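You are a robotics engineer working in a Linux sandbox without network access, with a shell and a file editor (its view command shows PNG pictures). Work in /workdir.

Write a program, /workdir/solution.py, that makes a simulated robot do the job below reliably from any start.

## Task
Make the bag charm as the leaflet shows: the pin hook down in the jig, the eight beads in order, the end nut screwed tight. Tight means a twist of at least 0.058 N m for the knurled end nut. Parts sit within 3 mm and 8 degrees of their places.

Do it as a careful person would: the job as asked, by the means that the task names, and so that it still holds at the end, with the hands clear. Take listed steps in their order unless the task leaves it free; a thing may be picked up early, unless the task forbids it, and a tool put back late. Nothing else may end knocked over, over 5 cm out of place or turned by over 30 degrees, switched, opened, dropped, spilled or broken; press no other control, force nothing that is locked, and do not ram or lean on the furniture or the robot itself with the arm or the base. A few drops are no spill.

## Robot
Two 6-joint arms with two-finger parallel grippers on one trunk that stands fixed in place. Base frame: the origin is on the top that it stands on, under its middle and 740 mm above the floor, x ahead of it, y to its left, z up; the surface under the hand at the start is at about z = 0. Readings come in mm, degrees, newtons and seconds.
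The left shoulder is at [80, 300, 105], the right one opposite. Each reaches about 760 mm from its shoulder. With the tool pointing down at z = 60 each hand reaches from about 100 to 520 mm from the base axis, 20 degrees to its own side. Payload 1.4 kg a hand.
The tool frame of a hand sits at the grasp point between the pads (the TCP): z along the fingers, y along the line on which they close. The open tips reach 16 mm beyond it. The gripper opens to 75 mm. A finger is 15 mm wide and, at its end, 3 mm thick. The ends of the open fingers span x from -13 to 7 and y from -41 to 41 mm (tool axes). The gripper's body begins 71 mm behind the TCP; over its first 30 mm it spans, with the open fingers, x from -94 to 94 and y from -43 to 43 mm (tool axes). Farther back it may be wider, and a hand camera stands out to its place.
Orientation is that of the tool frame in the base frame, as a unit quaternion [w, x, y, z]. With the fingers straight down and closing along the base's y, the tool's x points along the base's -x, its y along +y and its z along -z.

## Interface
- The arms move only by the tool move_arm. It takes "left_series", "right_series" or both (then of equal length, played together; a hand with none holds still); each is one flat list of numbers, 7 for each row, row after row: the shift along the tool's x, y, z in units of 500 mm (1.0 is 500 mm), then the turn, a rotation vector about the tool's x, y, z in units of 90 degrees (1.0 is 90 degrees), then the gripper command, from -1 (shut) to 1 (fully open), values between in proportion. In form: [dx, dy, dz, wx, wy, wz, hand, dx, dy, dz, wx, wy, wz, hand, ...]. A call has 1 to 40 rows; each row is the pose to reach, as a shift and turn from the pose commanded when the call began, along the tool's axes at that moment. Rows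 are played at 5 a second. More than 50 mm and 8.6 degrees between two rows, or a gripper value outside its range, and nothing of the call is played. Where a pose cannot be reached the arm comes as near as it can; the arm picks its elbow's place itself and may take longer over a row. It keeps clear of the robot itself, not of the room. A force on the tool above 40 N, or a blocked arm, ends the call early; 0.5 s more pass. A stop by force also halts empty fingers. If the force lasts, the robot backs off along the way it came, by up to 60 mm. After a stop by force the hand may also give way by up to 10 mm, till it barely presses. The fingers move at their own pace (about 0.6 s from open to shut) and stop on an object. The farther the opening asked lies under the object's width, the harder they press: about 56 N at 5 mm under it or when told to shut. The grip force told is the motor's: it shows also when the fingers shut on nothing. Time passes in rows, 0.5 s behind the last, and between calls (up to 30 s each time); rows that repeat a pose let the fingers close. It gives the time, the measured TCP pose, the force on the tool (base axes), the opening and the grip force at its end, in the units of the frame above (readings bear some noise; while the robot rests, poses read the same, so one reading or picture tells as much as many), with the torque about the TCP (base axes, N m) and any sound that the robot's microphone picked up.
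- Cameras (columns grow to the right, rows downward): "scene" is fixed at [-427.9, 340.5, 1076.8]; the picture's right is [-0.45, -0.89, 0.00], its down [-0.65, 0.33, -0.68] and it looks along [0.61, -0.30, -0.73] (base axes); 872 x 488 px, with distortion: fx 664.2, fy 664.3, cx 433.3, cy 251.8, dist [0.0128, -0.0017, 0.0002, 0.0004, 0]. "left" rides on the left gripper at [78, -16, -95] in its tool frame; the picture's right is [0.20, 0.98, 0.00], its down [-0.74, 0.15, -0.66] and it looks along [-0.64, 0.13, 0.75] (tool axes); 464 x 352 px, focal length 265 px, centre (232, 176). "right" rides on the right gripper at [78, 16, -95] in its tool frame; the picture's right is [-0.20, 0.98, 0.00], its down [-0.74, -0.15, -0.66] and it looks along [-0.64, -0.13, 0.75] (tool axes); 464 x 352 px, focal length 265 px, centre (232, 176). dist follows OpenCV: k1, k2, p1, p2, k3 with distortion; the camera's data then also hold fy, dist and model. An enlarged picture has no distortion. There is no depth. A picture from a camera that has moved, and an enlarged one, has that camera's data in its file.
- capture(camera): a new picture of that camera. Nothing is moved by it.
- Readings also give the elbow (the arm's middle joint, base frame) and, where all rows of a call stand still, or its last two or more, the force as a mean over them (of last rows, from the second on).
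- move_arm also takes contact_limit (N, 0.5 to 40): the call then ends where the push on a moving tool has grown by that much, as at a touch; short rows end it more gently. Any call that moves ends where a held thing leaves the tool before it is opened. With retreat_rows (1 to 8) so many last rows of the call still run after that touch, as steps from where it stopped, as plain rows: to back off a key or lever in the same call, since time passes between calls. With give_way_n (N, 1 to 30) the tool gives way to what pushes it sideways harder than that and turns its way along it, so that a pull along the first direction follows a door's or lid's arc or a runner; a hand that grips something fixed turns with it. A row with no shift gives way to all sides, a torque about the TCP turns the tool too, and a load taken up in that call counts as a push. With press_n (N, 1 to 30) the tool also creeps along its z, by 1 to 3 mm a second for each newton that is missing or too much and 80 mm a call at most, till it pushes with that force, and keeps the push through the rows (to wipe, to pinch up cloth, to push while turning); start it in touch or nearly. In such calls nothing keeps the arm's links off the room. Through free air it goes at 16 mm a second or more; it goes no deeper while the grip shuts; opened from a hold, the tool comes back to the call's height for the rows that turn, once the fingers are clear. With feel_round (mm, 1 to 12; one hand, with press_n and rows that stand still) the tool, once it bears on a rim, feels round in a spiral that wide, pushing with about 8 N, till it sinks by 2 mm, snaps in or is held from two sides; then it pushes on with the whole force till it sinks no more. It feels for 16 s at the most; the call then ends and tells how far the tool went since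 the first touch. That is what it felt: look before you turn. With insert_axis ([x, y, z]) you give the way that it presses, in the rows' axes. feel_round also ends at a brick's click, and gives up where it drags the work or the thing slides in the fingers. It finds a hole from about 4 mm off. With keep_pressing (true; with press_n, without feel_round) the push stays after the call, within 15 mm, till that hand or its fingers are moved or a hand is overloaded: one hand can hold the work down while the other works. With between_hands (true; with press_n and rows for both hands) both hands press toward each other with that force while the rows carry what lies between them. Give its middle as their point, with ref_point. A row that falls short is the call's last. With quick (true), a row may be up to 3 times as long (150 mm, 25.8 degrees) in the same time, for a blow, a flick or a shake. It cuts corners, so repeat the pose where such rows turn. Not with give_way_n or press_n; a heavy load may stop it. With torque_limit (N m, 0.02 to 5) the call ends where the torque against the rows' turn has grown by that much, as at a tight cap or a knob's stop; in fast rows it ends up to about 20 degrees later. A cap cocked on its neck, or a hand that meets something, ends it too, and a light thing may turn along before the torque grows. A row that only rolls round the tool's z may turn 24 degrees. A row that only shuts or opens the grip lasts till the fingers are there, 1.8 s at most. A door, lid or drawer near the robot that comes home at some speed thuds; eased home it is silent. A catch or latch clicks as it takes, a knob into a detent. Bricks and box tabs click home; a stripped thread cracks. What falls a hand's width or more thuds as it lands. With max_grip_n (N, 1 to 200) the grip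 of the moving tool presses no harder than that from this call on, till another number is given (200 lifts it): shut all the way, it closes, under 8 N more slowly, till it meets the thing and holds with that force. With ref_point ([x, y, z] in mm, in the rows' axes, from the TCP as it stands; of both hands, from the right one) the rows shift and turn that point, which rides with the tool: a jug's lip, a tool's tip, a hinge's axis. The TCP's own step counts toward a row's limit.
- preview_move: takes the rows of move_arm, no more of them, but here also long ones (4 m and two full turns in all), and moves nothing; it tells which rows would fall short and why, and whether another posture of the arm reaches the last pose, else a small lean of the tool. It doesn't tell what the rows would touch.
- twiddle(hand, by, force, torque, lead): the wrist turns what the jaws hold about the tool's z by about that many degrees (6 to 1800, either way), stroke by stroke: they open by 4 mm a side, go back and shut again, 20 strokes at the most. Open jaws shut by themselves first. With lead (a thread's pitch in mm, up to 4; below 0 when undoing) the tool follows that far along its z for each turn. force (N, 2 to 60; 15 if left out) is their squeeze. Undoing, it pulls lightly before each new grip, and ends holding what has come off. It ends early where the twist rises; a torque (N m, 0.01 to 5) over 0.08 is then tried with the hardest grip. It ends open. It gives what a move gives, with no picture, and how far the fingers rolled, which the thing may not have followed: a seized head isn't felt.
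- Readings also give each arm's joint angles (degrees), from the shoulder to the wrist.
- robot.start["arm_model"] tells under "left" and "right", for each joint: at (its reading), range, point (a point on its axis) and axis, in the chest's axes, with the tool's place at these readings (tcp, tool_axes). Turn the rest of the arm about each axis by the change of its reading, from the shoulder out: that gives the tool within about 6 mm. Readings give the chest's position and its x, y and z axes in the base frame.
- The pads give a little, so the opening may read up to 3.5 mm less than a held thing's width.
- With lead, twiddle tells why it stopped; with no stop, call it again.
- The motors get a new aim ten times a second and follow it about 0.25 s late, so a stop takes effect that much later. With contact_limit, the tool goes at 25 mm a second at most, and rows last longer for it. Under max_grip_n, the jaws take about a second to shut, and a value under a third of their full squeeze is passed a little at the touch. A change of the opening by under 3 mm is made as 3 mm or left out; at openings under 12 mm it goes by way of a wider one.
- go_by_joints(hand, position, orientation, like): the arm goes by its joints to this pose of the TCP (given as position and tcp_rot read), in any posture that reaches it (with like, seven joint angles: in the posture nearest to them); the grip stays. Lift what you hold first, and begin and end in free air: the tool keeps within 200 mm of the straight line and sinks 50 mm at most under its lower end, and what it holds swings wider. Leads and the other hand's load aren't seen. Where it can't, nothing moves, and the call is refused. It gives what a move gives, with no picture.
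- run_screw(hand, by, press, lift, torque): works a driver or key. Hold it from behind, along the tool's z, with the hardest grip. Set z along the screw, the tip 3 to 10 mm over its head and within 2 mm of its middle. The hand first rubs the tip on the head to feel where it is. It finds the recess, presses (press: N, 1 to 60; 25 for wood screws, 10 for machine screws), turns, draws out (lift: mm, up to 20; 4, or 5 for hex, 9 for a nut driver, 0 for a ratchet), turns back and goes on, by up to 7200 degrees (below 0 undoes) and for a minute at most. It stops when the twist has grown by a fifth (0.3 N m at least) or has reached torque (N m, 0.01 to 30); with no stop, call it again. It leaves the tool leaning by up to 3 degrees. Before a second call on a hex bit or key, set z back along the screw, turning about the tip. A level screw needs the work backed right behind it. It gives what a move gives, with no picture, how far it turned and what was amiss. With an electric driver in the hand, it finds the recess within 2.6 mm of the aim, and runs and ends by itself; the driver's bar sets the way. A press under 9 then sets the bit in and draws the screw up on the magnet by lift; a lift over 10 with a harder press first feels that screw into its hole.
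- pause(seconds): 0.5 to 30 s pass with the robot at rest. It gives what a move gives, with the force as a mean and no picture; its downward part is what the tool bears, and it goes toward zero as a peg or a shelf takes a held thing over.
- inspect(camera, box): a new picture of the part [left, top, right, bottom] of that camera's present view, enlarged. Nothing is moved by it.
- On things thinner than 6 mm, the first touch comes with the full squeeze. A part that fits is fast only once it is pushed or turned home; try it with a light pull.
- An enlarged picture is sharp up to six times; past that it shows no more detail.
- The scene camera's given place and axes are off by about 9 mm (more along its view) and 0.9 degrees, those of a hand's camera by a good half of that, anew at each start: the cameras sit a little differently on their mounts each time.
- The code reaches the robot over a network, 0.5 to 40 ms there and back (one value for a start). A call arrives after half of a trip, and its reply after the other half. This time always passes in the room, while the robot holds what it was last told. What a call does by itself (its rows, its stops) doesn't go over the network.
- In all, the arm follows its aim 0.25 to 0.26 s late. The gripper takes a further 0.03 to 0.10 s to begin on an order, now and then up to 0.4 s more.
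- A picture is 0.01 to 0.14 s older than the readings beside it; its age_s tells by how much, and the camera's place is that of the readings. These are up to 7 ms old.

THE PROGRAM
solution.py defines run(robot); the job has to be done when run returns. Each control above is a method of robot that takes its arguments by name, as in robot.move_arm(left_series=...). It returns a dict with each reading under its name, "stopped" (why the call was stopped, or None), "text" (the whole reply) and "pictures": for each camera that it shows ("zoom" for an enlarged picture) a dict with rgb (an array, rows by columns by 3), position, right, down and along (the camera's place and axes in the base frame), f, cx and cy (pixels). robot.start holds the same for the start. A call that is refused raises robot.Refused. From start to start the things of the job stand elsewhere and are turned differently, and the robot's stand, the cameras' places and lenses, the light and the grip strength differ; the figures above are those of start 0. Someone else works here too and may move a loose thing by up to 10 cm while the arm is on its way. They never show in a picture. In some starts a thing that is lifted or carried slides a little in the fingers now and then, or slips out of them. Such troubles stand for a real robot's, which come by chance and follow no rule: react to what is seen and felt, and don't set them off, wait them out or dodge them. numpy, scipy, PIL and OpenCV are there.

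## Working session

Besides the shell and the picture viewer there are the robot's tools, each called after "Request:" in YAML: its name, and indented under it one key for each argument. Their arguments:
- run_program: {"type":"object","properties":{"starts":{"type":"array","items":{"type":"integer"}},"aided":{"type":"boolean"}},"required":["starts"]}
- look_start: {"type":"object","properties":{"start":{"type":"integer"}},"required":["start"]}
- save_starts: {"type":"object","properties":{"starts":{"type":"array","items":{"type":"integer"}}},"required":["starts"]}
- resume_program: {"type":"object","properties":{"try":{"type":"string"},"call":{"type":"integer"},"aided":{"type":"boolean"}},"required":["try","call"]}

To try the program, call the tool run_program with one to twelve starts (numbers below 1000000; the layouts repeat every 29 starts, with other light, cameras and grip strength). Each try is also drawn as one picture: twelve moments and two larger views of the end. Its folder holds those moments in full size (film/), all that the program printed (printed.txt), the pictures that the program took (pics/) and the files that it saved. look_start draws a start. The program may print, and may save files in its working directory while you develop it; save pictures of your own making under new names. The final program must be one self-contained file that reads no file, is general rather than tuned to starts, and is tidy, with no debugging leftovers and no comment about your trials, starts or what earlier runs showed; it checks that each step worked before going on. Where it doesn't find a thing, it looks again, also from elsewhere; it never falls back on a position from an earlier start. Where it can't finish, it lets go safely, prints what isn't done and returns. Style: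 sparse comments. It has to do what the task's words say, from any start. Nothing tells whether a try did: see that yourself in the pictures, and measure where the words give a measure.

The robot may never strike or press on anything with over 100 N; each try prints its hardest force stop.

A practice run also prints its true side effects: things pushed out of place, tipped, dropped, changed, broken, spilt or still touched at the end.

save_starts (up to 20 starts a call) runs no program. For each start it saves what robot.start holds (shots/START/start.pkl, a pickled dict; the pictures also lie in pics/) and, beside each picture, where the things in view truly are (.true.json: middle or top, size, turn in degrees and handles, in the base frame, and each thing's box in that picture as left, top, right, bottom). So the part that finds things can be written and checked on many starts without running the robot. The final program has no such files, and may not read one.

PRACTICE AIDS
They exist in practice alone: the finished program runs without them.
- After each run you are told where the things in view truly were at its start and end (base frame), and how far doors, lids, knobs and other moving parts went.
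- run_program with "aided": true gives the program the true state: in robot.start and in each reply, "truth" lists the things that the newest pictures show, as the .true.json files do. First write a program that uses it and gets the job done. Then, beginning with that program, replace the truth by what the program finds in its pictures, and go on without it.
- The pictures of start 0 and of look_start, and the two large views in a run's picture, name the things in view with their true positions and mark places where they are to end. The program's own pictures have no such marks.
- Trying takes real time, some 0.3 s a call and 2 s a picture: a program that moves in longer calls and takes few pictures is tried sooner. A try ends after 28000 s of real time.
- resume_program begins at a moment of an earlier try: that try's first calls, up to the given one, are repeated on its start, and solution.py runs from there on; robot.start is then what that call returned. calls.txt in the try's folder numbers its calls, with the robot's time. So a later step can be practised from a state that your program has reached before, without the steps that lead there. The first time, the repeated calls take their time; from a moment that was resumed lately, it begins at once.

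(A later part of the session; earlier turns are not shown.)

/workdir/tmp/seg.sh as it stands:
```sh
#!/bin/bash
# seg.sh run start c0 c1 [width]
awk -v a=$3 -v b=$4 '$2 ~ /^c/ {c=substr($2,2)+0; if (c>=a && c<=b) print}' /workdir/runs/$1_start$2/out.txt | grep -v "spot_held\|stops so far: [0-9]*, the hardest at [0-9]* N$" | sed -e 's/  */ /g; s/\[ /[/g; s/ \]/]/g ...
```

```bash
cd /workdir && cp tmp/final_v2.py solution.py; for d in runs/061_start*; do echo "== $d"; grep "MEAN" $d/out.txt | awk '{printf "%s ",$4}'; echo; grep "TWIST" $d/out.txt | tail -16 | awk '{printf "%s ",$NF}'; echo; grep -E "PROBE|FAILED|Traceback" $d/out.txt | cut -c1-170; done
```

```text
== runs/061_start1015
0.06 0.07 0.07 0.05 0.04 0.03 0.05 0.03 0.03 0.05 0.07 0.04 0.06 0.02 0.02 0.01 0.00 0.05 0.02 0.05 0.05 0.19 0.18 0.20 
k-49 k-153 k102 k-3 k-107 k149 k44 k-60 k-165 k91 k-14 k-118 k138 k137 k136 k134 
1755 c907 PROBE open limit 0.04 turned -105 of -105 T -0.01 -> 0.00 stop None
1763 c909 PROBE open limit 0.06 turned -104 of -105 T -0.01 -> 0.03 stop None
1765 c911 PROBE truth c137 k138 p-136
1773 c914 PROBE tighten grip 42 limit 0.04 turned -5 of -105 T 0.06 -> 0.05 stop stopped in row 4 (left hand): the torque grew by the amount asked; the commanded pose is 
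1776 c917 PROBE truth c133 k134 p-140
1783 c921 PROBE tighten grip 42 limit 0.06 turned -3 of -105 T 0.00 -> -0.01 stop stopped in row 4 (left hand): the torque grew by the amount asked; the commanded pose is
1786 c924 PROBE truth c134 k135 p-139
1805 c927 PROBE tighten grip 42 limit 0.08 turned -26 of -105 T 0.01 -> 0.06 stop stopped in row 12 (left hand): the torque grew by the amount asked; the commanded pose i
1808 c930 PROBE truth c133 k133 p-140
1816 c933 PROBE tighten grip 42 limit 0.1 turned -6 of -105 T 0.00 -> 0.05 stop stopped in row 4 (left hand): the torque grew by the amount asked; the commanded pose is n
1818 c936 PROBE truth c133 k133 p-140
1837 c939 PROBE tighten grip 56 limit 0.08 turned -30 of -105 T 0.02 -> 0.06 stop stopped in row 14 (left hand): the torque grew by the amount asked; the commanded pose i
1840 c942 PROBE truth c133 k132 p-140
1846 c945 PROBE tighten grip 56 limit 0.12 turned -3 of -105 T -0.06 -> 0.00 stop stopped in row 4 (left hand): the torque grew by the amount asked; the commanded pose is
1848 c948 PROBE truth c133 k132 p-140
== runs/061_start1018
0.07 0.05 0.02 0.03 0.05 0.02 0.02 0.08 -0.01 0.00 0.02 0.06 -0.05 0.03 0.00 0.04 0.04 0.02 0.01 0.06 0.21 0.20 0.18 0.18 0.18 
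k-173 k82 k-23 k-127 k128 k23 k-81 k174 k69 k-36 k-140 k135 k123 k122 k121 k120 
2223 c1423 PROBE open limit 0.04 turned -105 of -105 T -0.03 -> 0.01 stop None
2232 c1425 PROBE open limit 0.06 turned -105 of -105 T -0.03 -> 0.03 stop None
2235 c1427 PROBE truth k120 p177
2263 c1430 PROBE tighten grip 42 limit 0.04 turned -30 of -105 T 0.02 -> 0.06 stop stopped in row 14 (left hand): the torque grew by the amount asked; the commanded pose 
2266 c1433 PROBE truth k119 p177
2274 c1436 PROBE tighten grip 42 limit 0.06 turned -3 of -105 T 0.02 -> -0.05 stop stopped in row 4 (left hand): the torque grew by the amount asked; the commanded pose i
2277 c1439 PROBE truth k120 p178
2318 c1442 PROBE tighten grip 42 limit 0.08 turned -104 of -105 T -0.01 -> 0.08 stop None
2322 c1445 PROBE truth k117 p177
2332 c1448 PROBE tighten grip 42 limit 0.1 turned -9 of -105 T 0.03 -> 0.09 stop stopped in row 5 (left hand): the torque grew by the amount asked; the commanded pose is 
2335 c1451 PROBE truth k117 p176
2375 c1454 PROBE tighten grip 56 limit 0.08 turned -72 of -105 T 0.02 -> 0.02 stop stopped in row 29 (left hand): the torque grew by the amount asked; the commanded pose 
2378 c1457 PROBE truth k114 p175
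2390 c1460 PROBE tighten grip 56 limit 0.12 turned -11 of -105 T 0.03 -> 0.09 stop stopped in row 6 (left hand): the torque grew by the amount asked; the commanded pose i
2392 c1463 PROBE truth k114 p175
== runs/061_start1019
0.06 0.07 0.04 0.04 0.02 0.03 0.08 0.03 0.07 0.06 0.07 0.02 0.02 0.01 0.03 0.03 0.04 0.05 0.03 0.13 0.14 0.20 0.17 0.22 0.21 
k147 k42 k-63 k-167 k88 k-17 k-122 k133 k29 k-76 k-178 k139 k136 k135 k133 k132 
1932 c1211 PROBE open limit 0.04 turned -110 of -110 T 0.00 -> 0.01 stop None
1939 c1213 PROBE open limit 0.06 turned -109 of -110 T -0.07 -> 0.02 stop None
1942 c1215 PROBE truth k135 p-91
1951 c1219 PROBE tighten grip 42 limit 0.04 turned -5 of -110 T 0.04 -> 0.05 stop stopped in row 4 (left hand): the torque grew by the amount asked; the commanded pose is
1954 c1222 PROBE truth k132 p-95
1961 c1225 PROBE tighten grip 42 limit 0.06 turned -1 of -110 T -0.01 -> 0.02 stop stopped in row 3 (left hand): the torque grew by the amount asked; the commanded pose i
1963 c1228 PROBE truth k131 p-95
1975 c1232 PROBE tighten grip 42 limit 0.08 turned -6 of -110 T -0.01 -> 0.09 stop stopped in row 5 (left hand): the torque grew by the amount asked; the commanded pose i
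1977 c1235 PROBE truth k131 p-95
1985 c1238 PROBE tighten grip 42 limit 0.1 turned -4 of -110 T 0.00 -> 0.05 stop stopped in row 4 (left hand): the torque grew by the amount asked; the commanded pose is 
1987 c1241 PROBE truth k131 p-95
2000 c1244 PROBE tighten grip 56 limit 0.08 turned -10 of -110 T 0.02 -> 0.09 stop stopped in row 6 (left hand): the torque grew by the amount asked; the commanded pose i
2003 c1247 PROBE truth k131 p-95
2011 c1250 PROBE tighten grip 56 limit 0.12 turned -3 of -110 T 0.04 -> 0.04 stop stopped in row 4 (left hand): the torque grew by the amount asked; the commanded pose is
2014 c1253 PROBE truth k131 p-95
== runs/061_start1020
0.06 0.06 0.08 0.08 0.07 0.02 0.03 0.02 0.07 0.08 0.05 0.02 0.04 0.08 0.03 0.04 0.04 0.03 0.04 0.11 0.15 0.08 0.10 0.13 0.12 0.12 0.11 0.11 0.09 0.12 
k59 k-45 k-150 k105 k1 k-103 k-166 k-171 k-171 k-172 k-173 k-173 k-174 k-175 k-176 k-176 
1633 c924 PROBE open limit 0.04 turned -110 of -110 T -0.05 -> 0.02 stop None
1640 c926 PROBE open limit 0.06 turned -109 of -110 T -0.03 -> 0.01 stop None
1642 c928 PROBE truth c92 k-172 p-90
1678 c931 PROBE tighten grip 42 limit 0.04 turned -109 of -110 T -0.01 -> 0.16 stop None
1682 c934 PROBE truth c88 k-178 p-94
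1709 c937 PROBE tighten grip 42 limit 0.06 turned -109 of -110 T 0.03 -> 0.13 stop None
1713 c940 PROBE truth c88 k-180 p-95
1740 c943 PROBE tighten grip 42 limit 0.08 turned -109 of -110 T 0.00 -> 0.15 stop None
1744 c946 PROBE truth c88 k179 p-95
1751 c949 PROBE tighten grip 42 limit 0.1 turned -5 of -110 T -0.01 -> 0.10 stop stopped in row 4 (left hand): the torque grew by the amount asked; the commanded pose is 
1754 c952 PROBE truth c88 k179 p-95
1761 c955 PROBE tighten grip 56 limit 0.08 turned -1 of -110 T 0.05 -> 0.08 stop stopped in row 3 (left hand): the torque grew by the amount asked; the commanded pose is 
1763 c958 PROBE truth c88 k179 p-95
1769 c961 PROBE tighten grip 56 limit 0.12 turned -3 of -110 T -0.05 -> 0.01 stop stopped in row 4 (left hand): the torque grew by the amount asked; the commanded pose is
1772 c964 PROBE truth c88 k177 p-95
== runs/061_start1021
0.05 0.06 0.06 0.07 0.04 0.07 0.09 0.04 0.05 0.04 0.07 0.05 0.03 0.05 0.06 0.04 0.06 0.04 0.05 0.08 0.15 0.13 0.13 0.17 0.10 0.18 0.15 0.13 0.15 
k-60 k-165 k91 k-14 k-119 k137 k33 k-30 k-35 k-36 k-39 k-40 k-40 k-41 k-42 k-43 
1537 c804 PROBE open limit 0.04 turned -105 of -105 T -0.03 -> 0.05 stop None
1544 c806 PROBE open limit 0.06 turned -105 of -105 T -0.03 -> 0.05 stop None
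1547 c808 PROBE truth c92 k-40 p-91
1558 c811 PROBE tighten grip 42 limit 0.04 turned -7 of -105 T 0.00 -> 0.06 stop stopped in row 5 (left hand): the torque grew by the amount asked; the commanded pose is 
1560 c814 PROBE truth c88 k-43 p-94
1580 c817 PROBE tighten grip 42 limit 0.06 turned -33 of -105 T 0.03 -> 0.00 stop stopped in row 15 (left hand): the torque grew by the amount asked; the commanded pose i
1584 c820 PROBE truth c88 k-44 p-95
1594 c823 PROBE tighten grip 42 limit 0.08 turned -9 of -105 T -0.02 -> 0.03 stop stopped in row 5 (left hand): the torque grew by the amount asked; the commanded pose is
1597 c826 PROBE truth c88 k-44 p-94
1613 c829 PROBE tighten grip 42 limit 0.1 turned -19 of -105 T -0.02 -> -0.01 stop stopped in row 10 (left hand): the torque grew by the amount asked; the commanded pose 
1616 c832 PROBE truth c88 k-45 p-94
1627 c835 PROBE tighten grip 56 limit 0.08 turned -10 of -105 T 0.01 -> 0.10 stop stopped in row 6 (left hand): the torque grew by the amount asked; the commanded pose is
1630 c838 PROBE truth c88 k-45 p-95
1640 c841 PROBE tighten grip 56 limit 0.12 turned -9 of -105 T -0.03 -> -0.03 stop stopped in row 7 (left hand): the torque grew by the amount asked; the commanded pose i
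1642 c844 PROBE truth c89 k-45 p-94
== runs/061_start1023
0.04 0.06 0.07 0.06 0.02 0.07 0.07 0.05 0.07 0.02 0.08 0.09 0.01 0.02 0.02 0.03 0.03 0.03 0.04 0.12 0.13 0.14 0.15 0.17 0.17 0.16 0.21 
k-115 k140 k35 k-70 k-176 k79 k-26 k-131 k126 k69 k67 k64 k62 k61 k60 k59 
2101 c1239 PROBE open limit 0.04 turned -105 of -105 T -0.02 -> 0.02 stop None
2109 c1241 PROBE open limit 0.06 turned -105 of -105 T -0.02 -> 0.03 stop None
2112 c1243 PROBE truth k59 p90
2119 c1246 PROBE tighten grip 42 limit 0.04 turned -2 of -105 T 0.02 -> -0.06 stop stopped in row 4 (left hand): the torque grew by the amount asked; the commanded pose i
2122 c1249 PROBE truth k58 p89
2154 c1252 PROBE tighten grip 42 limit 0.06 turned -45 of -105 T 0.00 -> 0.02 stop stopped in row 19 (left hand): the torque grew by the amount asked; the commanded pose 
2157 c1255 PROBE truth k52 p88
2166 c1258 PROBE tighten grip 42 limit 0.08 turned -2 of -105 T 0.01 -> 0.09 stop stopped in row 3 (left hand): the torque grew by the amount asked; the commanded pose is
2170 c1261 PROBE truth k52 p88
2183 c1265 PROBE tighten grip 42 limit 0.1 turned -9 of -105 T 0.02 -> 0.00 stop stopped in row 6 (left hand): the torque grew by the amount asked; the commanded pose is 
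2186 c1268 PROBE truth k51 p88
2194 c1271 PROBE tighten grip 56 limit 0.08 turned -2 of -105 T -0.04 -> 0.03 stop stopped in row 3 (left hand): the torque grew by the amount asked; the commanded pose i
2197 c1274 PROBE truth k51 p88
2206 c1277 PROBE tighten grip 56 limit 0.12 turned -2 of -105 T -0.03 -> 0.02 stop stopped in row 4 (left hand): the torque grew by the amount asked; the commanded pose i
2209 c1280 PROBE truth k51 p88
```

```bash
cd /workdir; cp -r src tmp/src_v12; grep -n "MISHAP" runs/061_start*/out.txt | cut -c1-160; sed -n 116,230p src/job.py; sed -n 483,516p src/job.py
```

```text
runs/061_start1015/out.txt:338: 723 c473 MISHAP thread the purple bead does not go on the pin
runs/061_start1018/out.txt:243: 590 c414 MISHAP thread the white bead does not go on the pin
runs/061_start1018/out.txt:381: 789 c560 MISHAP thread the orange bead does not go on the pin
runs/061_start1023/out.txt:41: 366 c217 MISHAP thread the arm did not get to a pose
runs/061_start1023/out.txt:49: 374 c230 MISHAP traced the arm did not get to a pose
runs/061_start1023/out.txt:57: 379 c241 MISHAP traced the arm did not get to a pose
runs/061_start1023/out.txt:65: 386 c252 MISHAP traced the arm did not get to a pose


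def watches(bench, arm, target):
    eye, axes = arm.camera_pose(arm.joints)
    return (norm(target - eye) < 460 and angle_between(target - eye, axes[:, 2]) < 35 * DEG
            and bench.sight(eye, target, [bench.other(arm)], bench.charm(), 12.0) > 0.05)


def anchored_view(bench, camera, middle, radius, shape, pose):
    """A close-up, slid so that a thing at rest shows where it is known to be; None if that is not seen."""
    view = bench.close_up(camera, middle, radius)
    spread = [8, 8, 3, 0.003, 0.003, 0.003] if shape is SLOT else [8, 8, 0.1, 0.003, 0.003, 0.02]
    for reach in (4.5, 10):
        fit = search(view, shape, [pose], reach, spread, axes_along(unit(pose[0] - view.eye)), grain=0.3)
        if fit and fit.score > 0.48:
            break
    if fit is None or fit.score < 0.25 or (shape is SLOT and fit.one_sided > 0.87):
        return None
    view.slide(pose[0] - fit.p)
    return view


def spot_held(view, grasp, shape, guesses, swung=True):
    """Fits the held part near one of these poses; it may have slid and swung between the pads."""
    arm, pads, closing = grasp.arm, grasp.pads, grasp.arm.pose[1][:, 1]
    plane = (pads + view.eye - arm.camera_pose(arm.joints)[0], closing) if view.camera is arm else None
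    for reach, swings in ((7, [0]), (12, np.arange(-32, 33, 8) if swung else [0])):
        turns = [turn(swing * DEG * closing) for swing in swings]
        poses = [(pads + swing @ (place - pads), swing @ axes) for swing in turns for place, axes in guesses]
        fit = search(view, shape, poses, reach, [5, 5, 5] + [0.08 if swung else 0.03] * 3, grain=0.3, count=4, plane=plane)
        if fit and fit.score > 0.45:
            break
    return fit if fit and fit.score > 0.27 and fit.evidence > 1 else None


def asideness(way, rays):
    return np.max([np.abs(np.sin(bearing(way) - bearing(ray))) for ray in rays] or [0], 0)


def measure(bench, grasp, middle, radius, anchor):
    """Sees the held part beside an anchor at rest in two views that agree, and notes its pose."""
    arm, observer, kind = grasp.arm, bench.other(grasp.arm), grasp.part.kind
    shape, pose, closing = SHANK if kind is PIN else kind.shape, grasp.held(), arm.pose[1][:, 1]
    sights, tried = [], []

    def merit(way):
        aside = asideness(way, [ray for _, _, ray in sights[:1]])
        behind_finger = np.maximum(np.abs(way @ closing) - 0.7, 0) * (kind is not PIN)
        repeated = sum(np.maximum(way @ other - 0.85, 0) for other in tried)
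        return 3 * np.minimum(aside, 0.85) - 2 * np.abs(way[:, 2] - 0.3) - 8 * (behind_finger + repeated)

    check_held(grasp)
    for attempt in range(7):
        camera = observer if attempt else arm
        if attempt > 1:
            bench.look(middle, merit, (190, 240, 300, 370, 440), bench.charm(), 12.0)
        elif attempt and not watches(bench, observer, middle):
            continue
        tried.append(unit(camera.camera_pose(camera.joints)[0] - middle))
        view = anchored_view(bench, camera, middle, radius, *anchor)
        fit = view and spot_held(view, grasp, shape, [pose] + [grasp.held()] * bool(sights), kind is PIN or not sights)
        if not fit or (kind is not PIN and fit.shown < 0.4 and attempt < 4):
            continue
        ray = unit(view.eye - fit.p)
        sights.append((view, fit, ray))
        pose = (fit if kind is PIN else max((fit for _, fit, _ in sights), key=lambda fit: fit.evidence)).pose
        for other_view, other_fit, other_ray in sights[:-1]:
            normal = np.cross(ray, other_ray)
            skew = abs((fit.p - other_fit.p) @ unit(normal))
            apart = asideness(ray, [other_ray]) if attempt < 4 else norm(normal)
            if apart > 0.5 and skew < (3.0 if kind is PIN else 1.5) + 0.5 * max(attempt - 2, 0):
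                views, p = [other_view, view], meeting_point([other_view.eye, view.eye], [other_ray, ray])
                p, R = Fit(views, shape, (p, pose[1]), [2, 2, 2, 0.03, 0.03, 0.03], reach=0.9).pose
                if grasp.slip(p, R) < 12 + attempt:
                    grasp.note(p, rolled(views, (p, R)).R if kind is PIN else R)
                    return grasp.held()
    raise Trouble(f"the held {kind.name} part was not seen from two sides")


def beside_pin(bench, grasp):
    """Whether a camera shows the pin running past the held bead and not into it."""
    kind, (p, R) = grasp.part.kind, grasp.held()
    below = rod(-kind.height / 2 - 22, -kind.height / 2 - 2, 0.5)
    bare = (p - bench.pin.at(bench.stack_top()))[2] - kind.height / 2
    for arm in bench.arms.values():
        if bare > 20 and (arm is grasp.arm or watches(bench, arm, p)):
            view = bench.close_up(arm, p - 10 * UP, 36)
            bead = spot_held(view, grasp, kind.shape, [(p, R)])
            wire = bead and search(view, below, [(bead.p, bench.pin.R)], 16, [5, 5, 5, 0.03, 0.03, 0.03], grain=0.3)
            if wire and wire.score > 0.5 and abs((wire.p - bead.p) @ unit(np.cross(UP, view.eye - p))) > 6:
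                return True
    return False


def squared(kind, held, R):
    """The axes that a held part is to take: R, or for a round one the nearest with that axis."""
    if kind.square or kind is PIN:
        return R
    return turn(np.cross(held[:, 2], R[:, 2])) @ held


def align(bench, grasp, goal, place, R, *what):
    """Brings the held part to a pose beside an anchor, by sight; gives its axes."""
    kind, off = grasp.part.kind, np.inf
    for attempt in range(7):
        R = squared(kind, grasp.held()[1], R)
        if norm(rotvec(R @ grasp.held()[1].T)) > 12 * DEG:
            R = carry(bench, grasp, goal)[0]
        grasp.bring(place, R)
        p, axes = measure(bench, grasp, *what)
        off = norm(across(p - place, R[:, 2])) + 0.25 * norm(rotvec(axes @ squared(kind, axes, R).T)) / DEG
        if off < 1.0 + 0.2 * attempt and abs((p - place) @ R[:, 2]) < 2:
            return squared(kind, axes, R)
    raise Trouble(f"the {kind.name} part stays {off:.1f} mm off its line")

def over_tip(bench, grasp, goal, R):
    """Lines the held part up just over the pin's tip; gives its axes."""
    pin, half = bench.pin, grasp.part.kind.height / 2
    anchor = charm_anchor(bench, PIN_TIP, 40)
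    for gap in (12, 10 if grasp.part.kind.square else 5):
        R = align(bench, grasp, goal, pin.at(PIN_TIP + gap + half), R, pin.at(PIN_TIP + 4), 30, anchor)
    return R


def lift_off(bench, grasp):
    """Raises a part that is held at the jig until it is clear of the slot or the pin."""
    kind, p = grasp.part.kind, grasp.held()[0]
    clear = JIG_TOP + (8 - HOOK_END if kind is PIN else PIN_TIP + 15 + kind.height / 2)
    if norm((p - bench.jig[0])[:2]) < 30 and p[2] < clear:
        grasp.arm.shift((clear - p[2]) * UP)


def thread(bench, kind):
    pin, (seat, _) = bench.pin, seat_of(bench, kind)
    goal = onto_pin(bench, kind, (seat - pin.p)[2] + 1)
    grasp = fetch(bench, kind, goal)
    R, last = carry(bench, grasp, goal)
    through = pin.at(PIN_TIP - min(8 + kind.height / 2, PIN_TIP - (seat - pin.p)[2] - 1))
    for _ in range(4):
        R = over_tip(bench, grasp, goal, R)
        if lower(grasp, [pin.at(PIN_TIP + kind.height / 2 - 6), through], R) and not beside_pin(bench, grasp):
            break
        lift_off(bench, grasp)
    else:
        raise Trouble(f"the {kind.name} bead does not go on the pin")
    grasp.part.placed = True
    bench.make_room(grasp.arm, grasp.arm.reach(*grasp.tool(np.linspace(through, last, 4), R))[0], 8)
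    grasp.bring(last, R, step=6.0, tries=1)
    leave(bench, grasp, (seat, R))
```

```bash
cd /workdir && for a in "1015 380 520" "1018 330 470"; do set -- $a; echo "=== $1"; tmp/seg.sh 061 $1 $2 $3 150 | grep -E "lower|beside|align\(|MISHAP|STEP|recover|let_go|put_down" ; done; echo; awk '$2 ~ /^c/ {c=substr($2,2)+0; if (c>=430 && c<=473) print}' runs/061_start1015/out.txt | sed -e 's/  */ /g' | cut -c1-190
```

```text
=== 1015
 612 c385 STEP thread purple
 649 c412 align(grasp(right hp[0.6 -0.4 10.5] axis[0.57 -0. 0.82] open33) [234.69 -47.72 200.56] arr [234.69 -47.72 184.06] 30 (,([234.69 -47.72 180.0
 654 c418 align(grasp(right hp[2.3 -1.7 10.1] axis[0.58 0. 0.82] open33) [234.69 -47.72 198.56] arr [234.69 -47.72 184.06] 30 (,([234.69 -47.72 180.06
 662 c420 lower(grasp(right hp[2.1 -0.2 9.9] axis[0.58 0. 0.82] open33) ([234.69 -47.72 182.56],[234.68 -47.72 163.56]) arr) -> True
 662 c421 beside_pin(grasp(right hp[2.1 -0.2 9.9] axis[0.58 0. 0.82] open33)) -> True
 668 c426 align(grasp(right hp[2.1 -0.2 9.9] axis[0.58 0. 0.82] open33) [234.69 -47.72 200.56] arr [234.69 -47.72 184.06] 30 (,([234.69 -47.72 180.06]
 674 c434 align(grasp(right hp[2.4 0. 9.7] axis[0.58 -0. 0.81] open33) [234.69 -47.72 198.56] arr [234.69 -47.72 184.06] 30 (,([234.69 -47.72 180.06],
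 680 c436 lower(grasp(right hp[2.3 -1.9 10.] axis[0.59 0. 0.81] open33) ([234.69 -47.72 182.56],[234.68 -47.72 163.56]) arr) -> True
 681 c437 beside_pin(grasp(right hp[2.3 -1.9 10.] axis[0.59 0. 0.81] open33)) -> True
 687 c441 align(grasp(right hp[2.3 -1.9 10.] axis[0.59 0. 0.81] open33) [234.69 -47.72 200.56] arr [234.69 -47.72 184.06] 30 (,([234.69 -47.72 180.06]
 691 c446 align(grasp(right hp[2.1 -1.6 10.] axis[0.59 0. 0.81] open33) [234.69 -47.72 198.56] arr [234.69 -47.72 184.06] 30 (,([234.69 -47.72 180.06]
 698 c448 lower(grasp(right hp[1.9 -1.4 10.4] axis[0.58 0. 0.82] open33) ([234.69 -47.72 182.56],[234.68 -47.72 163.56]) arr) -> True
 699 c449 beside_pin(grasp(right hp[1.9 -1.4 10.4] axis[0.58 0. 0.82] open33)) -> True
 709 c461 align(grasp(right hp[1.9 -1.4 10.4] axis[0.58 0. 0.82] open33) [234.69 -47.72 200.56] arr [234.69 -47.72 184.06] 30 (,([234.69 -47.72 180.06
 715 c469 align(grasp(right hp[2.2 0. 10.1] axis[0.58 0. 0.82] open33) [234.69 -47.72 198.56] arr [234.69 -47.72 184.06] 30 (,([234.69 -47.72 180.06],
 719 c471 lower(grasp(right hp[2. -1.6 9.6] axis[0.57 0.01 0.82] open33) ([234.69 -47.72 182.56],[234.68 -47.72 163.56]) arr) -> True
 720 c472 beside_pin(grasp(right hp[2. -1.6 9.6] axis[0.57 0.01 0.82] open33)) -> True
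 723 c473 MISHAP thread the purple bead does not go on the pin
 723 c473 STEP traced
 733 c480 put_down(grasp(right hp[2. -1.6 9.6] axis[0.57 0.01 0.82] open33)) -> None
 733 c480 let_go() -> None
 742 c486 recover() -> None
 743 c487 STEP thread purple
 777 c517 align(grasp(right hp[-0.8 0.4 10.8] axis[0.57 -0. 0.82] open33) [234.69 -47.72 200.56] arr [234.69 -47.72 184.06] 30 (,([234.69 -47.72 180.0
=== 1018
 504 c331 align(grasp(left hp[-3.1 0.6 11.1] axis[-0.65 -0. -0.76] open33) [283.16 150.76 202.04] arr [283.16 150.76 184.04] 30 (,([283.16 150.76 180.
 506 c334 align(grasp(left hp[-3.1 1.6 10.9] axis[-0.64 -0.01 -0.77] open33) [283.16 150.76 195.04] arr [283.16 150.76 184.04] 30 (,([283.16 150.76 18
 510 c336 lower(grasp(left hp[-3.1 0.6 10.8] axis[-0.64 -0. -0.77] open33) ([283.16 150.76 184.04],[283.16 150.76 162.04]) arr) -> True
 511 c337 beside_pin(grasp(left hp[-3.1 0.6 10.8] axis[-0.64 -0. -0.77] open33)) -> False
 517 c343 STEP thread white
 545 c367 align(grasp(left hp[-0.1 0.1 10.8] axis[-0.64 -0. -0.77] open36) [283.16 150.76 201.04] arr [283.16 150.76 184.04] 30 (,([283.16 150.76 180.
 547 c370 align(grasp(left hp[-1.8 1.5 10.4] axis[-0.66 0.03 -0.75] open36) [283.16 150.76 194.04] arr [283.16 150.76 184.04] 30 (,([283.16 150.76 180
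 551 c372 lower(grasp(left hp[-1.7 1.1 10.5] axis[-0.66 0.01 -0.75] open36) ([283.16 150.76 183.04],[283.16 150.76 163.04]) arr) -> True
 551 c373 beside_pin(grasp(left hp[-1.7 1.1 10.5] axis[-0.66 0.01 -0.75] open36)) -> True
 555 c377 align(grasp(left hp[-1.7 1.1 10.5] axis[-0.66 0.01 -0.75] open36) [283.16 150.76 201.04] arr [283.16 150.76 184.04] 30 (,([283.16 150.76 180
 561 c386 align(grasp(left hp[-1.8 1.6 10.3] axis[-0.65 0.02 -0.76] open36) [283.16 150.76 194.04] arr [283.16 150.76 184.04] 30 (,([283.16 150.76 180
 564 c388 lower(grasp(left hp[-1.9 1.7 10.2] axis[-0.66 0.02 -0.75] open36) ([283.16 150.76 183.04],[283.16 150.76 163.04]) arr) -> True
 564 c389 beside_pin(grasp(left hp[-1.9 1.7 10.2] axis[-0.66 0.02 -0.75] open36)) -> True
 569 c394 align(grasp(left hp[-1.9 1.7 10.2] axis[-0.66 0.02 -0.75] open36) [283.16 150.76 201.04] arr [283.16 150.76 184.04] 30 (,([283.16 150.76 180
 572 c399 align(grasp(left hp[-2.1 1.6 10.3] axis[-0.65 0.03 -0.76] open36) [283.16 150.76 194.04] arr [283.16 150.76 184.04] 30 (,([283.16 150.76 180
 576 c401 lower(grasp(left hp[-1.9 1.6 10.4] axis[-0.66 0.02 -0.75] open36) ([283.16 150.76 183.04],[283.16 150.76 163.04]) arr) -> True
 576 c402 beside_pin(grasp(left hp[-1.9 1.6 10.4] axis[-0.66 0.02 -0.75] open36)) -> True
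 581 c407 align(grasp(left hp[-1.9 1.6 10.4] axis[-0.66 0.02 -0.75] open36) [283.16 150.76 201.04] arr [283.16 150.76 184.04] 30 (,([283.16 150.76 180
 583 c410 align(grasp(left hp[-2. 1.6 10.5] axis[-0.66 0.03 -0.75] open36) [283.16 150.76 194.04] arr [283.16 150.76 184.04] 30 (,([283.16 150.76 180.
 587 c412 lower(grasp(left hp[-1.8 1.3 10.1] axis[-0.66 0.02 -0.75] open36) ([283.16 150.76 183.04],[283.16 150.76 163.04]) arr) -> True
 588 c413 beside_pin(grasp(left hp[-1.8 1.3 10.1] axis[-0.66 0.02 -0.75] open36)) -> True
 590 c414 MISHAP thread the white bead does not go on the pin
 590 c414 STEP traced
 597 c420 put_down(grasp(left hp[-1.8 1.3 10.1] axis[-0.66 0.02 -0.75] open36)) -> None
 597 c420 let_go() -> None
 606 c426 recover() -> None
 607 c427 STEP thread white
 670 c463 align(grasp(left hp[-1.4 0. 10.9] axis[0.57 -0. -0.82] open36) [283.16 150.76 201.04] arr [283.16 150.76 184.04] 30 (,([283.16 150.76 180.04
 678 c470 align(grasp(left hp[-2.4 -0.3 12.] axis[0.57 0.02 -0.82] open36) [283.16 150.76 194.04] arr [283.16 150.76 184.04] 30 (,([283.16 150.76 180.

 671 c430 spot_held(v198 grasp(right hp[2.4 0. 9.7] axis[ 0.58 -0. 0.81] open33) (([235.35 -48.86 198.43],arr),([234.52 -47.78 198.2 ],arr)) False) -> fit([235.7 -47.7 197.9] z[ 0. 0. -1.] s
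 671 c430 measure(grasp(right hp[2.4 0. 9.7] axis[ 0.58 -0. 0.81] open33) [234.69 -47.72 184.06] 30 (,([234.69 -47.72 180.06],arr))) -> ([235.82 -48.47 198.15],arr)
 673 c432 go right [230.8 -49.6 207.9] err [0.2 0.1 0.4] F [0.7, -1.2, -1.3] open 16.5
 674 c433 spot_held(v199 grasp(right hp[ 2.1 -1.4 10. ] axis[0.58 0. 0.81] open33) (([234.89 -47.66 198.93],arr)) True) -> fit([234.7 -48.4 199.2] z[ 0. 0.01 -1. ] s0.53 e55 sh0.94)
 674 c434 spot_held(v200 grasp(right hp[ 2.1 -1.4 10. ] axis[0.58 0. 0.81] open33) (([234.68 -48.43 199.19],arr),([234.89 -47.66 198.93],arr)) False) -> fit([235.1 -47.1 198.5] z[ 0. 0. -1.]
 674 c434 measure(grasp(right hp[ 2.1 -1.4 10. ] axis[0.58 0. 0.81] open33) [234.69 -47.72 184.06] 30 (,([234.69 -47.72 180.06],arr))) -> ([235.14 -48.12 198.88],arr)
 674 c434 align(grasp(right hp[2.4 0. 9.7] axis[ 0.58 -0. 0.81] open33) [234.69 -47.72 198.56] arr [234.69 -47.72 184.06] 30 (,([234.69 -47.72 180.06],arr))) -> arr
 677 c435 go right [230.5 -49.2 192. ] err [-0. 0.3 -0.7] F [1.2, 0.6, 0.9] open 16.5
 680 c436 go right [230.5 -49.2 173. ] err [ 0. -0.5 0.3] F [0.2, 0.8, 0.6] open 16.5
 680 c436 lower(grasp(right hp[ 2.3 -1.9 10. ] axis[0.59 0. 0.81] open33) ([234.69 -47.72 182.56],[234.68 -47.72 163.56]) arr) -> True
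 681 c437 spot_held(v201 grasp(right hp[ 2.3 -1.9 10. ] axis[0.59 0. 0.81] open33) (([234.68 -48.18 163.81],arr))) -> fit([232.9 -47.3 162.5] z[ 0.01 0.01 -1. ] s0.38 e15 sh0.71)
 681 c437 beside_pin(grasp(right hp[ 2.3 -1.9 10. ] axis[0.59 0. 0.81] open33)) -> True
 685 c439 go right [230.5 -49.2 210. ] err [-0.3 0.1 -0.2] F [0.9, 1.6, 1.8] open 16.5
 686 c440 spot_held(v202 grasp(right hp[ 2.3 -1.9 10. ] axis[0.59 0. 0.81] open33) (([234.41 -47.71 200.37],arr)) True) -> fit([233.4 -48. 201. ] z[ 0. 0.01 -1. ] s0.54 e55 sh0.92)
 687 c441 spot_held(v203 grasp(right hp[ 2.3 -1.9 10. ] axis[0.59 0. 0.81] open33) (([233.44 -47.95 200.99],arr),([234.41 -47.71 200.37],arr)) False) -> fit([234.2 -46.8 200.2] z[ 0.01 0. -1
 687 c441 measure(grasp(right hp[ 2.3 -1.9 10. ] axis[0.59 0. 0.81] open33) [234.69 -47.72 184.06] 30 (,([234.69 -47.72 180.06],arr))) -> ([234.29 -47.38 200.47],arr)
 687 c441 align(grasp(right hp[ 2.3 -1.9 10. ] axis[0.59 0. 0.81] open33) [234.69 -47.72 200.56] arr [234.69 -47.72 184.06] 30 (,([234.69 -47.72 180.06],arr))) -> arr
 690 c444 go right [230.6 -49.6 207.8] err [-0.3 0.1 -0.1] F [2.3, 1.7, 2.6] open 16.5
 691 c445 spot_held(v204 grasp(right hp[ 2.1 -1.6 10. ] axis[0.59 0. 0.81] open33) (([234.38 -47.62 198.49],arr)) True) -> fit([233.7 -47.7 198.6] z[ 0.01 0.02 -1. ] s0.55 e58 sh0.92)
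 691 c446 spot_held(v205 grasp(right hp[ 2.1 -1.6 10. ] axis[0.59 0. 0.81] open33) (([233.73 -47.73 198.59],arr),([234.38 -47.62 198.49],arr)) False) -> fit([234.6 -47. 198.2] z[ 0.01 0.01 -
 691 c446 measure(grasp(right hp[ 2.1 -1.6 10. ] axis[0.59 0. 0.81] open33) [234.69 -47.72 184.06] 30 (,([234.69 -47.72 180.06],arr))) -> ([234.55 -47.19 198.27],arr)
 691 c446 align(grasp(right hp[ 2.1 -1.6 10. ] axis[0.59 0. 0.81] open33) [234.69 -47.72 198.56] arr [234.69 -47.72 184.06] 30 (,([234.69 -47.72 180.06],arr))) -> arr
 694 c447 go right [230.5 -49.8 192.1] err [0.6 0.1 1.5] F [-0.3, -0.2, 1.0] open 16.5
 698 c448 go right [230.5 -49.8 173.1] err [ 0.1 -0.8 -0.7] F [1.2, -0.9, 0.0] open 16.5
 698 c448 lower(grasp(right hp[ 1.9 -1.4 10.4] axis[0.58 0. 0.82] open33) ([234.69 -47.72 182.56],[234.68 -47.72 163.56]) arr) -> True
 699 c449 spot_held(v206 grasp(right hp[ 1.9 -1.4 10.4] axis[0.58 0. 0.82] open33) (([234.83 -48.55 162.91],arr))) -> fit([233.6 -45.8 161.2] z[-0.01 0. -1. ] s0.41 e22 sh0.76)
 699 c449 beside_pin(grasp(right hp[ 1.9 -1.4 10.4] axis[0.58 0. 0.82] open33)) -> True
 703 c452 go right [230.5 -49.8 210.1] err [-0. -0.5 -0.1] F [-0.4, -0.8, -0.2] open 16.5
 704 c453 spot_held(v207 grasp(right hp[ 1.9 -1.4 10.4] axis[0.58 0. 0.82] open33) (([234.63 -48.27 200.46],arr)) True) -> fit([233.7 -49.1 201.1] z[-0. 0.01 -1. ] s0.53 e54 sh0.93)
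 705 c454 spot_held(v208 grasp(right hp[ 1.9 -1.4 10.4] axis[0.58 0. 0.82] open33) (([233.69 -49.11 201.14],arr),([234.63 -48.27 200.46],arr)) False) -> fit([234.4 -48. 200.6] z[-0. -0. -1.]
 705 c454 measure(grasp(right hp[ 1.9 -1.4 10.4] axis[0.58 0. 0.82] open33) [234.69 -47.72 184.06] 30 (,([234.69 -47.72 180.06],arr))) -> ([234.42 -48.64 200.78],arr)
 707 c456 go right [230.7 -49.6 209.8] err [ 0.1 0.1 -0.1] F [0.8, 1.9, 0.4] open 16.5
 707 c457 spot_held(v209 grasp(right hp[ 2. -1.5 9.9] axis[0.58 0. 0.81] open33) (([234.76 -47.64 200.46],arr)) True) -> fit([233.4 -47. 200.5] z[ 0. 0.01 -1. ] s0.54 e56 sh0.92)
 707 c458 spot_held(v210 grasp(right hp[ 2. -1.5 9.9] axis[0.58 0. 0.81] open33) (([233.37 -47.03 200.5 ],arr),([234.76 -47.64 200.46],arr)) False) -> fit([233.6 -46.3 200.1] z[ 0.01 0. -1. 
 708 c458 measure(grasp(right hp[ 2. -1.5 9.9] axis[0.58 0. 0.81] open33) [234.69 -47.72 184.06] 30 (,([234.69 -47.72 180.06],arr))) -> ([233.75 -46.72 200.24],arr)
 708 c459 go right [231.7 -50.5 210. ] err [-0.4 -0.4 -0.4] F [-0.2, 0.6, -0.6] open 16.5
 709 c460 spot_held(v211 grasp(right hp[ 2.2 -0.1 10. ] axis[0.59 0. 0.81] open33) (([234.29 -48.12 200.2 ],arr)) True) -> fit([233.8 -48.3 200.3] z[ 0. 0.01 -1. ] s0.52 e54 sh0.97)
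 709 c461 spot_held(v212 grasp(right hp[ 2.2 -0.1 10. ] axis[0.59 0. 0.81] open33) (([233.82 -48.32 200.26],arr),([234.29 -48.12 200.2 ],arr)) False) -> fit([234.2 -47.7 200.1] z[ 0.01 0.01 
 709 c461 measure(grasp(right hp[ 2.2 -0.1 10. ] axis[0.59 0. 0.81] open33) [234.69 -47.72 184.06] 30 (,([234.69 -47.72 180.06],arr))) -> ([234.21 -47.98 200.12],arr)
 709 c461 align(grasp(right hp[ 1.9 -1.4 10.4] axis[0.58 0. 0.82] open33) [234.69 -47.72 200.56] arr [234.69 -47.72 184.06] 30 (,([234.69 -47.72 180.06],arr))) -> arr
 711 c463 go right [231.9 -50.6 208.1] err [ 0.1 0.6 -0. ] F [-0.3, -1.5, -3.5] open 16.5
 712 c464 spot_held(v213 grasp(right hp[ 2.2 0. 10.1] axis[0.58 0. 0.82] open33) (([234.75 -47.16 198.52],arr)) True) -> fit([235.4 -48.6 198.9] z[-0. -0. -1.] s0.55 e52 sh0.83)
 712 c465 spot_held(v214 grasp(right hp[ 2.2 0. 10.1] axis[0.58 0. 0.82] open33) (([235.4 -48.55 198.91],arr),([234.75 -47.16 198.52],arr)) False) -> fit([235.6 -47.3 198.3] z[-0. -0. -1.] s
 712 c465 measure(grasp(right hp[ 2.2 0. 10.1] axis[0.58 0. 0.82] open33) [234.69 -47.72 184.06] 30 (,([234.69 -47.72 180.06],arr))) -> ([235.68 -48.32 198.66],arr)
 714 c467 go right [230.9 -49.5 208. ] err [-0.2 -0.1 0.5] F [-1.0, -3.0, -3.8] open 16.5
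 714 c468 spot_held(v215 grasp(right hp[ 2.3 -1.5 9.9] axis[0.58 0. 0.81] open33) (([234.51 -47.84 199.05],arr)) True) -> fit([234.2 -48.5 199.5] z[ 0.01 0.01 -1. ] s0.54 e54 sh0.92)
 715 c469 spot_held(v216 grasp(right hp[ 2.3 -1.5 9.9] axis[0.58 0. 0.81] open33) (([234.19 -48.53 199.51],arr),([234.51 -47.84 199.05],arr)) False) -> fit([234.7 -47.2 199.4] z[ 0. 0.01 -1.
 715 c469 measure(grasp(right hp[ 2.3 -1.5 9.9] axis[0.58 0. 0.81] open33) [234.69 -47.72 184.06] 30 (,([234.69 -47.72 180.06],arr))) -> ([234.66 -47.9 199.46],arr)
 715 c469 align(grasp(right hp[ 2.2 0. 10.1] axis[0.58 0. 0.82] open33) [234.69 -47.72 198.56] arr [234.69 -47.72 184.06] 30 (,([234.69 -47.72 180.06],arr))) -> arr
 716 c470 go right [230.8 -49.2 191.6] err [ 0.5 -0.7 0.1] F [0.9, 1.1, 1.3] open 16.5
 719 c471 go right [230.8 -49.2 172.6] err [0.3 1. 0.4] F [0.2, 0.0, 0.7] open 16.5
 719 c471 lower(grasp(right hp[ 2. -1.6 9.6] axis[0.57 0.01 0.82] open33) ([234.69 -47.72 182.56],[234.68 -47.72 163.56]) arr) -> True
 720 c472 spot_held(v217 grasp(right hp[ 2. -1.6 9.6] axis[0.57 0.01 0.82] open33) (([234.94 -46.73 163.95],arr))) -> fit([233.6 -46. 162.4] z[ 0. -0.01 -1. ] s0.41 e18 sh0.66)
 720 c472 beside_pin(grasp(right hp[ 2. -1.6 9.6] axis[0.57 0.01 0.82] open33)) -> True
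 723 c473 MISHAP thread the purple bead does not go on the pin
 723 c473 STEP traced
```

```bash
cd /workdir && tmp/seg.sh 061 1023 190 300 330 | head -70; cat tmp/show.py
```

```text
 327 c190 go right [327.4 -289.1 43.2] err [0.3 0.3 -0.3] F [-2.0, 0.5, -1.1] open 18.8
 328 c191 refit(pin@[328.4 -242.4 21.5] z[0.01 -1. 0.] (v153,v154)) -> None
 330 c194 go right [329. -281.4 29.7] err [0.4 0.3 -0.2] F [-4.2, 1.9, -0.2] open 18.8
 332 c195 shut right 25 -> 2.3
 334 c197 take(grasp(right hp[29.7 0. 27.] axis[-0.87 0. -0.5] open19)) -> None
 342 c198 carry(grasp(right hp[29.8 -0.6 27.] axis[-0.87 0. -0.5] open19)) -> (arr,[180.98 -100.05 33.52])
 343 c199 go right [179. -108.3 105.8] err [0.4 0.4 -0.2] F [0.0, -0.1, 1.1] open 2.3
 351 c202 measure(grasp(right hp[29.8 -0.6 27.] axis[-0.87 0. -0.5] open19) [180.98 -100.05 51.52] 36 (,([180.98 -100.05 33.52],arr))) -> ([181.25 -100.37 68.07],arr)
 351 c202 align(grasp(right hp[29.8 -0.6 27.] axis[-0.87 0. -0.5] open19) [180.98 -100.05 66.52] arr [180.98 -100.05 51.52] 36 (,([180.98 -100.05 33.52],arr))) -> arr
 353 c203 go right [179.1 -107.8 93.] err [0.6 -0.1 -0.] F [0.0, -0.2, -0.9] open 2.3
 354 c204 go right [179.1 -107.8 86.] err [0.2 -0.4 -0.2] F [0.4, -0.1, 1.2] open 2.3
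 355 c205 go right [179.1 -107.8 79.] err [-0.6 -0.2 0.7] F [1.1, -0.4, 0.6] open 2.3
 357 c206 go right [179.1 -107.8 70.5] err [0.3 0.4 -0.1] F [-3.0, -2.9, 5.1] open 2.3
 357 c206 lower(grasp(right hp[28.7 -0.6 25.4] axis[-0.87 0.01 -0.49] open19) arr arr) -> True
 360 c212 confirm(pin@[181. -100. 33.5] z[0. -0. 1.]) -> fit([181. -100. 33.4] z[-0. 0. 1.] s0.67 e81 sh0.46)
 363 c215 stance(1.80) -> ([180.58 -99.87 32.94],arr)
 363 c215 straighten() -> None
 363 c216 TRUTH charm [180 -100 93] y90 t0
 363 c216 checkpoint stand_pin1
 363 c216 STEP thread gold
 366 c217 TEXT move_arm right hand out of reach, approached as far as the arm can: row 1 (row 1: the arm would meet the robot's body; short by 17.0 mm and 3.0 degrees)
 366 c217 AT [('left', [100.1, 16.3, 217.1], [0.131, 0.476, 0.864, -0.1]), ('right', [168.8, -144.4, 78.1], [0.39, -0.537, 0.671, 0.332])]
 366 c217 examine(gold@[304.9 -133.1 4.5] z[0. 0. 1.]) TROUBLE the arm did not get to a pose
 366 c217 MISHAP thread the arm did not get to a pose
 366 c217 STEP traced
 369 c228 let_go() -> None
 371 c229 park(left) -> None
 374 c230 TEXT move_arm right hand out of reach, approached as far as the arm can: row 1 (row 1: the arm would meet the robot's body; short by 12.0 mm and 4.0 degrees)
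 374 c230 AT [('left', [160.2, 458.9, 192.0], [0.112, -0.512, 0.849, 0.059]), ('right', [168.8, -144.4, 78.0], [0.39, -0.537, 0.671, 0.332])]
 374 c230 park(right) TROUBLE the arm did not get to a pose
 374 c230 recover() TROUBLE the arm did not get to a pose
 374 c230 MISHAP traced the arm did not get to a pose
 374 c230 STEP traced
 376 c240 let_go() -> None
 376 c240 park(left) -> None
 379 c241 TEXT move_arm right hand out of reach, approached as far as the arm can: row 1 (row 1: the arm would meet the robot's body; short by 16.0 mm and 3.0 degrees)
 379 c241 AT [('left', [160.2, 458.9, 192.0], [0.112, -0.512, 0.849, 0.059]), ('right', [171.1, -145.2, 78.9], [0.389, -0.536, 0.672, 0.331])]
 379 c241 park(right) TROUBLE the arm did not get to a pose
 379 c241 recover() TROUBLE the arm did not get to a pose
 379 c241 MISHAP traced the arm did not get to a pose
 379 c241 STEP traced
 382 c251 let_go() -> None
 382 c251 park(left) -> None
 386 c252 TEXT move_arm right hand out of reach, approached as far as the arm can: row 1 (row 1: the arm would meet the robot's body; short by 16.0 mm and 4.0 degrees)
 386 c252 AT [('left', [160.2, 458.9, 192.0], [0.112, -0.512, 0.849, 0.059]), ('right', [171.2, -145.2, 79.0], [0.389, -0.536, 0.672, 0.331])]
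 386 c252 park(right) TROUBLE the arm did not get to a pose
 386 c252 recover() TROUBLE the arm did not get to a pose
 386 c252 MISHAP traced the arm did not get to a pose
 386 c252 STEP traced
 388 c262 let_go() -> None
 388 c262 park(left) -> None
 393 c263 park(right) -> None
 398 c267 stance(1.80) -> ([180.88 -99.99 33.47],arr)
 398 c267 straighten() -> None
 398 c267 recover() -> None
 399 c268 TRUTH charm [180 -100 93] y90 t0
 399 c268 checkpoint traced1
 399 c268 STEP thread gold
 405 c270 examine(gold@[304.9 -133.1 4.5] z[0. 0. 1.]) -> True
 410 c270 plan(gold@[304.8 -132.5 4.5] z[0. 0. 1.]) -> grasp(right hp[1.4 0. 14.8] axis[-0.64 0. -0.77] open34)
 414 c273 refit(gold@[304.8 -132.5 4.5] z[0. 0. 1.] (v163)) -> None
 415 c274 go right [301.1 -153.2 28.2] err [0.1 -0.2 0.1] F [-3.6, -1.0, -1.1] open 35.6
 415 c275 refit(gold@[305.2 -135.6 4.5] z[0. 0. 1.] (v163,v164)) -> None
 417 c277 go right [302.7 -144.8 17.3] err [-0.1 -0.1 -0.5] F [2.0, 0.4, -0.5] open 35.6
 418 c278 shut right 25 -> 16.5
 419 c280 take(grasp(right hp[1.4 0. 14.8] axis[-0.64 0. -0.77] open34)) -> None
 423 c281 carry(grasp(right hp[1. -0.2 14.5] axis[-0.64 0. -0.77] open34)) -> (arr,[180.98 -100.05 84.02])
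 424 c283 go right [176.6 -107.4 208.3] err [0. -0.2 -0.4] F [0.8, 1.6, 1.4] open 16.5
 430 c286 measure(grasp(right hp[1. -0.2 14.5] axis[-0.64 0. -0.77] open34) [180.99 -100.06 184.02] 30 (,([180.99 -100.05 180.02],arr))) -> ([184.24 -94.7 195.63],arr)
 432 c288 go right [174.3 -113.2 208.9] err [0.1 0.2 0.1] F [-0.5, 1.0, 0.6] open 16.5
import sys,pickle,glob,cv2,numpy as np
def render(e,w=340):
    im=cv2.imdecode(e['png'],1)[...,::-1].copy(); k=w/im.shape[1]
    im=cv2.resize(im,None,fx=k,fy=k,interpolation=cv2.INTER_AREA); s=''
    for uv,score,_ in e['marks'].values():
        for u in (uv*k).astype(int): im[max(u[1],0):u[1]+1,max(u[0],0):u[0]+1]=(0,255,0)
        s+=' %.2f'%score
    cv2.putText(im,'%d %s %s%s'%(e['n'],e['side'][0],e['tag'][:10],s[:22]),(2,12),0,.42,(0,255,255),1)
    out=np.zeros((int(w*352/464),w,3),np.uint8); h=min(len(out),len(im)); out[:h,:im.shape[1]]=im[:h,:w]; return out
def montage(ims,cols):
    while len(ims)%cols: ims.append(ims[0]*0)
    return np.vstack([np.hstack(ims[i:i+cols]) for i in range(0,len(ims),cols)])
if __name__=='__main__':
    ims=[];w=340
    for a in sys.argv[1:]:
        if a[0]=='w': w=int(a[1:])
        elif '_' in a and a[0].isdigit(): L=pickle.load(open(glob.glob('/workdir/runs/'+a.replace('_','_start'))[0]+'/log.pkl','rb'))['log']
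        elif a[0].isalpha(): ims+=[render(e,w) for e in L if e['tag']==a]
        elif '-' in a: i,j=map(int,a.split('-')); ims+=[render(e,w) for e in L[i:j+1]]
        else: ims.append(render(L[int(a)],w))
    cv2.imwrite('/workdir/tmp/o.png',montage(ims,min(len(ims),1380//w)))
```

```bash
cd /workdir && python tmp/show.py w340 061_1015 beside_pin 061_1018 beside_pin && python - <<'EOF'
import cv2; im=cv2.imread('/workdir/tmp/o.png'); print(im.shape)
EOF
awk '$2 ~ /^c/ {c=substr($2,2)+0; if (c>=215 && c<=232) print}' runs/061_start1023/out.txt | cut -c1-250; sed -n 455,482p src/job.py; sed -n 83,115p src/job.py
```

```text
(2056, 1360, 3)
 363 c215   stance(1.80) -> ([180.58 -99.87  32.94],arr)
 363 c215  straighten() -> None
 363 c216 TRUTH charm [ 180 -100   93] y90 t0
 363 c216 checkpoint stand_pin1
 363 c216 STEP thread gold
 366 c217    TEXT move_arm right hand out of reach, approached as far as the arm can: row 1 (row 1: the arm would meet the robot's body; short by 17.0 mm and 3.0 degrees)
 366 c217      AT [('left', [100.1, 16.3, 217.1], [0.131, 0.476, 0.864, -0.1]), ('right', [168.8, -144.4, 78.1], [0.39, -0.537, 0.671, 0.332])]
 366 c217  examine(gold@[ 304.9 -133.1    4.5] z[0. 0. 1.]) TROUBLE the arm did not get to a pose
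 366 c217 MISHAP thread the arm did not get to a pose
 366 c217 STEP traced
 369 c228   let_go() -> None
 371 c229   park(left) -> None
 374 c230    TEXT move_arm right hand out of reach, approached as far as the arm can: row 1 (row 1: the arm would meet the robot's body; short by 12.0 mm and 4.0 degrees)
 374 c230      AT [('left', [160.2, 458.9, 192.0], [0.112, -0.512, 0.849, 0.059]), ('right', [168.8, -144.4, 78.0], [0.39, -0.537, 0.671, 0.332])]
 374 c230   park(right) TROUBLE the arm did not get to a pose
 374 c230  recover() TROUBLE the arm did not get to a pose
 374 c230 MISHAP traced the arm did not get to a pose
 374 c230 STEP traced
def seat_of(bench, kind):
    """The pose of the next part on the charm."""
    if kind is PIN:
        return bench.jig[0] + JIG_TOP * UP, bench.jig[1]
    return bench.pin.at(bench.stack_top() + kind.height / 2 + (kind is NUT) * NUT_RESTS / 2), bench.pin.R


def leave(bench, grasp, pose):
    """Lets go of a part on the charm and checks that it is there."""
    release(bench, grasp, pose)
    if not confirm(bench, grasp.part):
        raise Trouble(f"the {grasp.part.kind.name} part is not in its place")
    bench.grasp = None


def stand_pin(bench):
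    goal = into_jig(bench)
    grasp = fetch(bench, PIN, goal)
    R, seat = carry(bench, grasp, goal)
    for _ in range(4):
        R = align(bench, grasp, goal, seat + (5 - HOOK_END) * UP, R, seat + 18 * UP, 36, (SLOT, seat_of(bench, PIN)))
        if lower(grasp, seat + np.array([[22], [15], [8], [-0.5]]) * UP, R):
            grasp.part.placed = True
            leave(bench, grasp, (seat, R))
            return straighten(bench)
    raise Trouble("the hook does not go into the slot")


def check_held(grasp):
    if not grasp.holds():
        raise Trouble(f"the {grasp.part.kind.name} part is not in the fingers")


def release(bench, grasp, pose):
    arm, part = grasp.arm, grasp.part
    arm.set_grip(grasp.width + 10)
    arm.load, (part.p, part.R) = arm.load[:0], pose
    bench.remove(part)
    bench.add(part)
    arm.back_off(RETREAT)


def carry(bench, grasp, goal):
    """Takes the held part to the first place of its goal; gives the axes and the last place."""
    found = goal(grasp)
    if found is None:
        raise Trouble(f"the {grasp.part.kind.name} part sits badly in the fingers")
    _, R, first, last = found
    way = first - grasp.held()[0]
    if norm(way[:2]) < 20 and way[2] > 0:
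        grasp.arm.shift(way[2] * UP)
    bench.travel(grasp.arm, grasp.arm.reach(*grasp.tool(first, R))[0], 15.0)
    check_held(grasp)
    return R, last


def put_down(bench, grasp, goal):
    R, place = carry(bench, grasp, goal)
    grasp.bring(place, R, tries=2)
    release(bench, grasp, (place, R))
    bench.grasp = None
```

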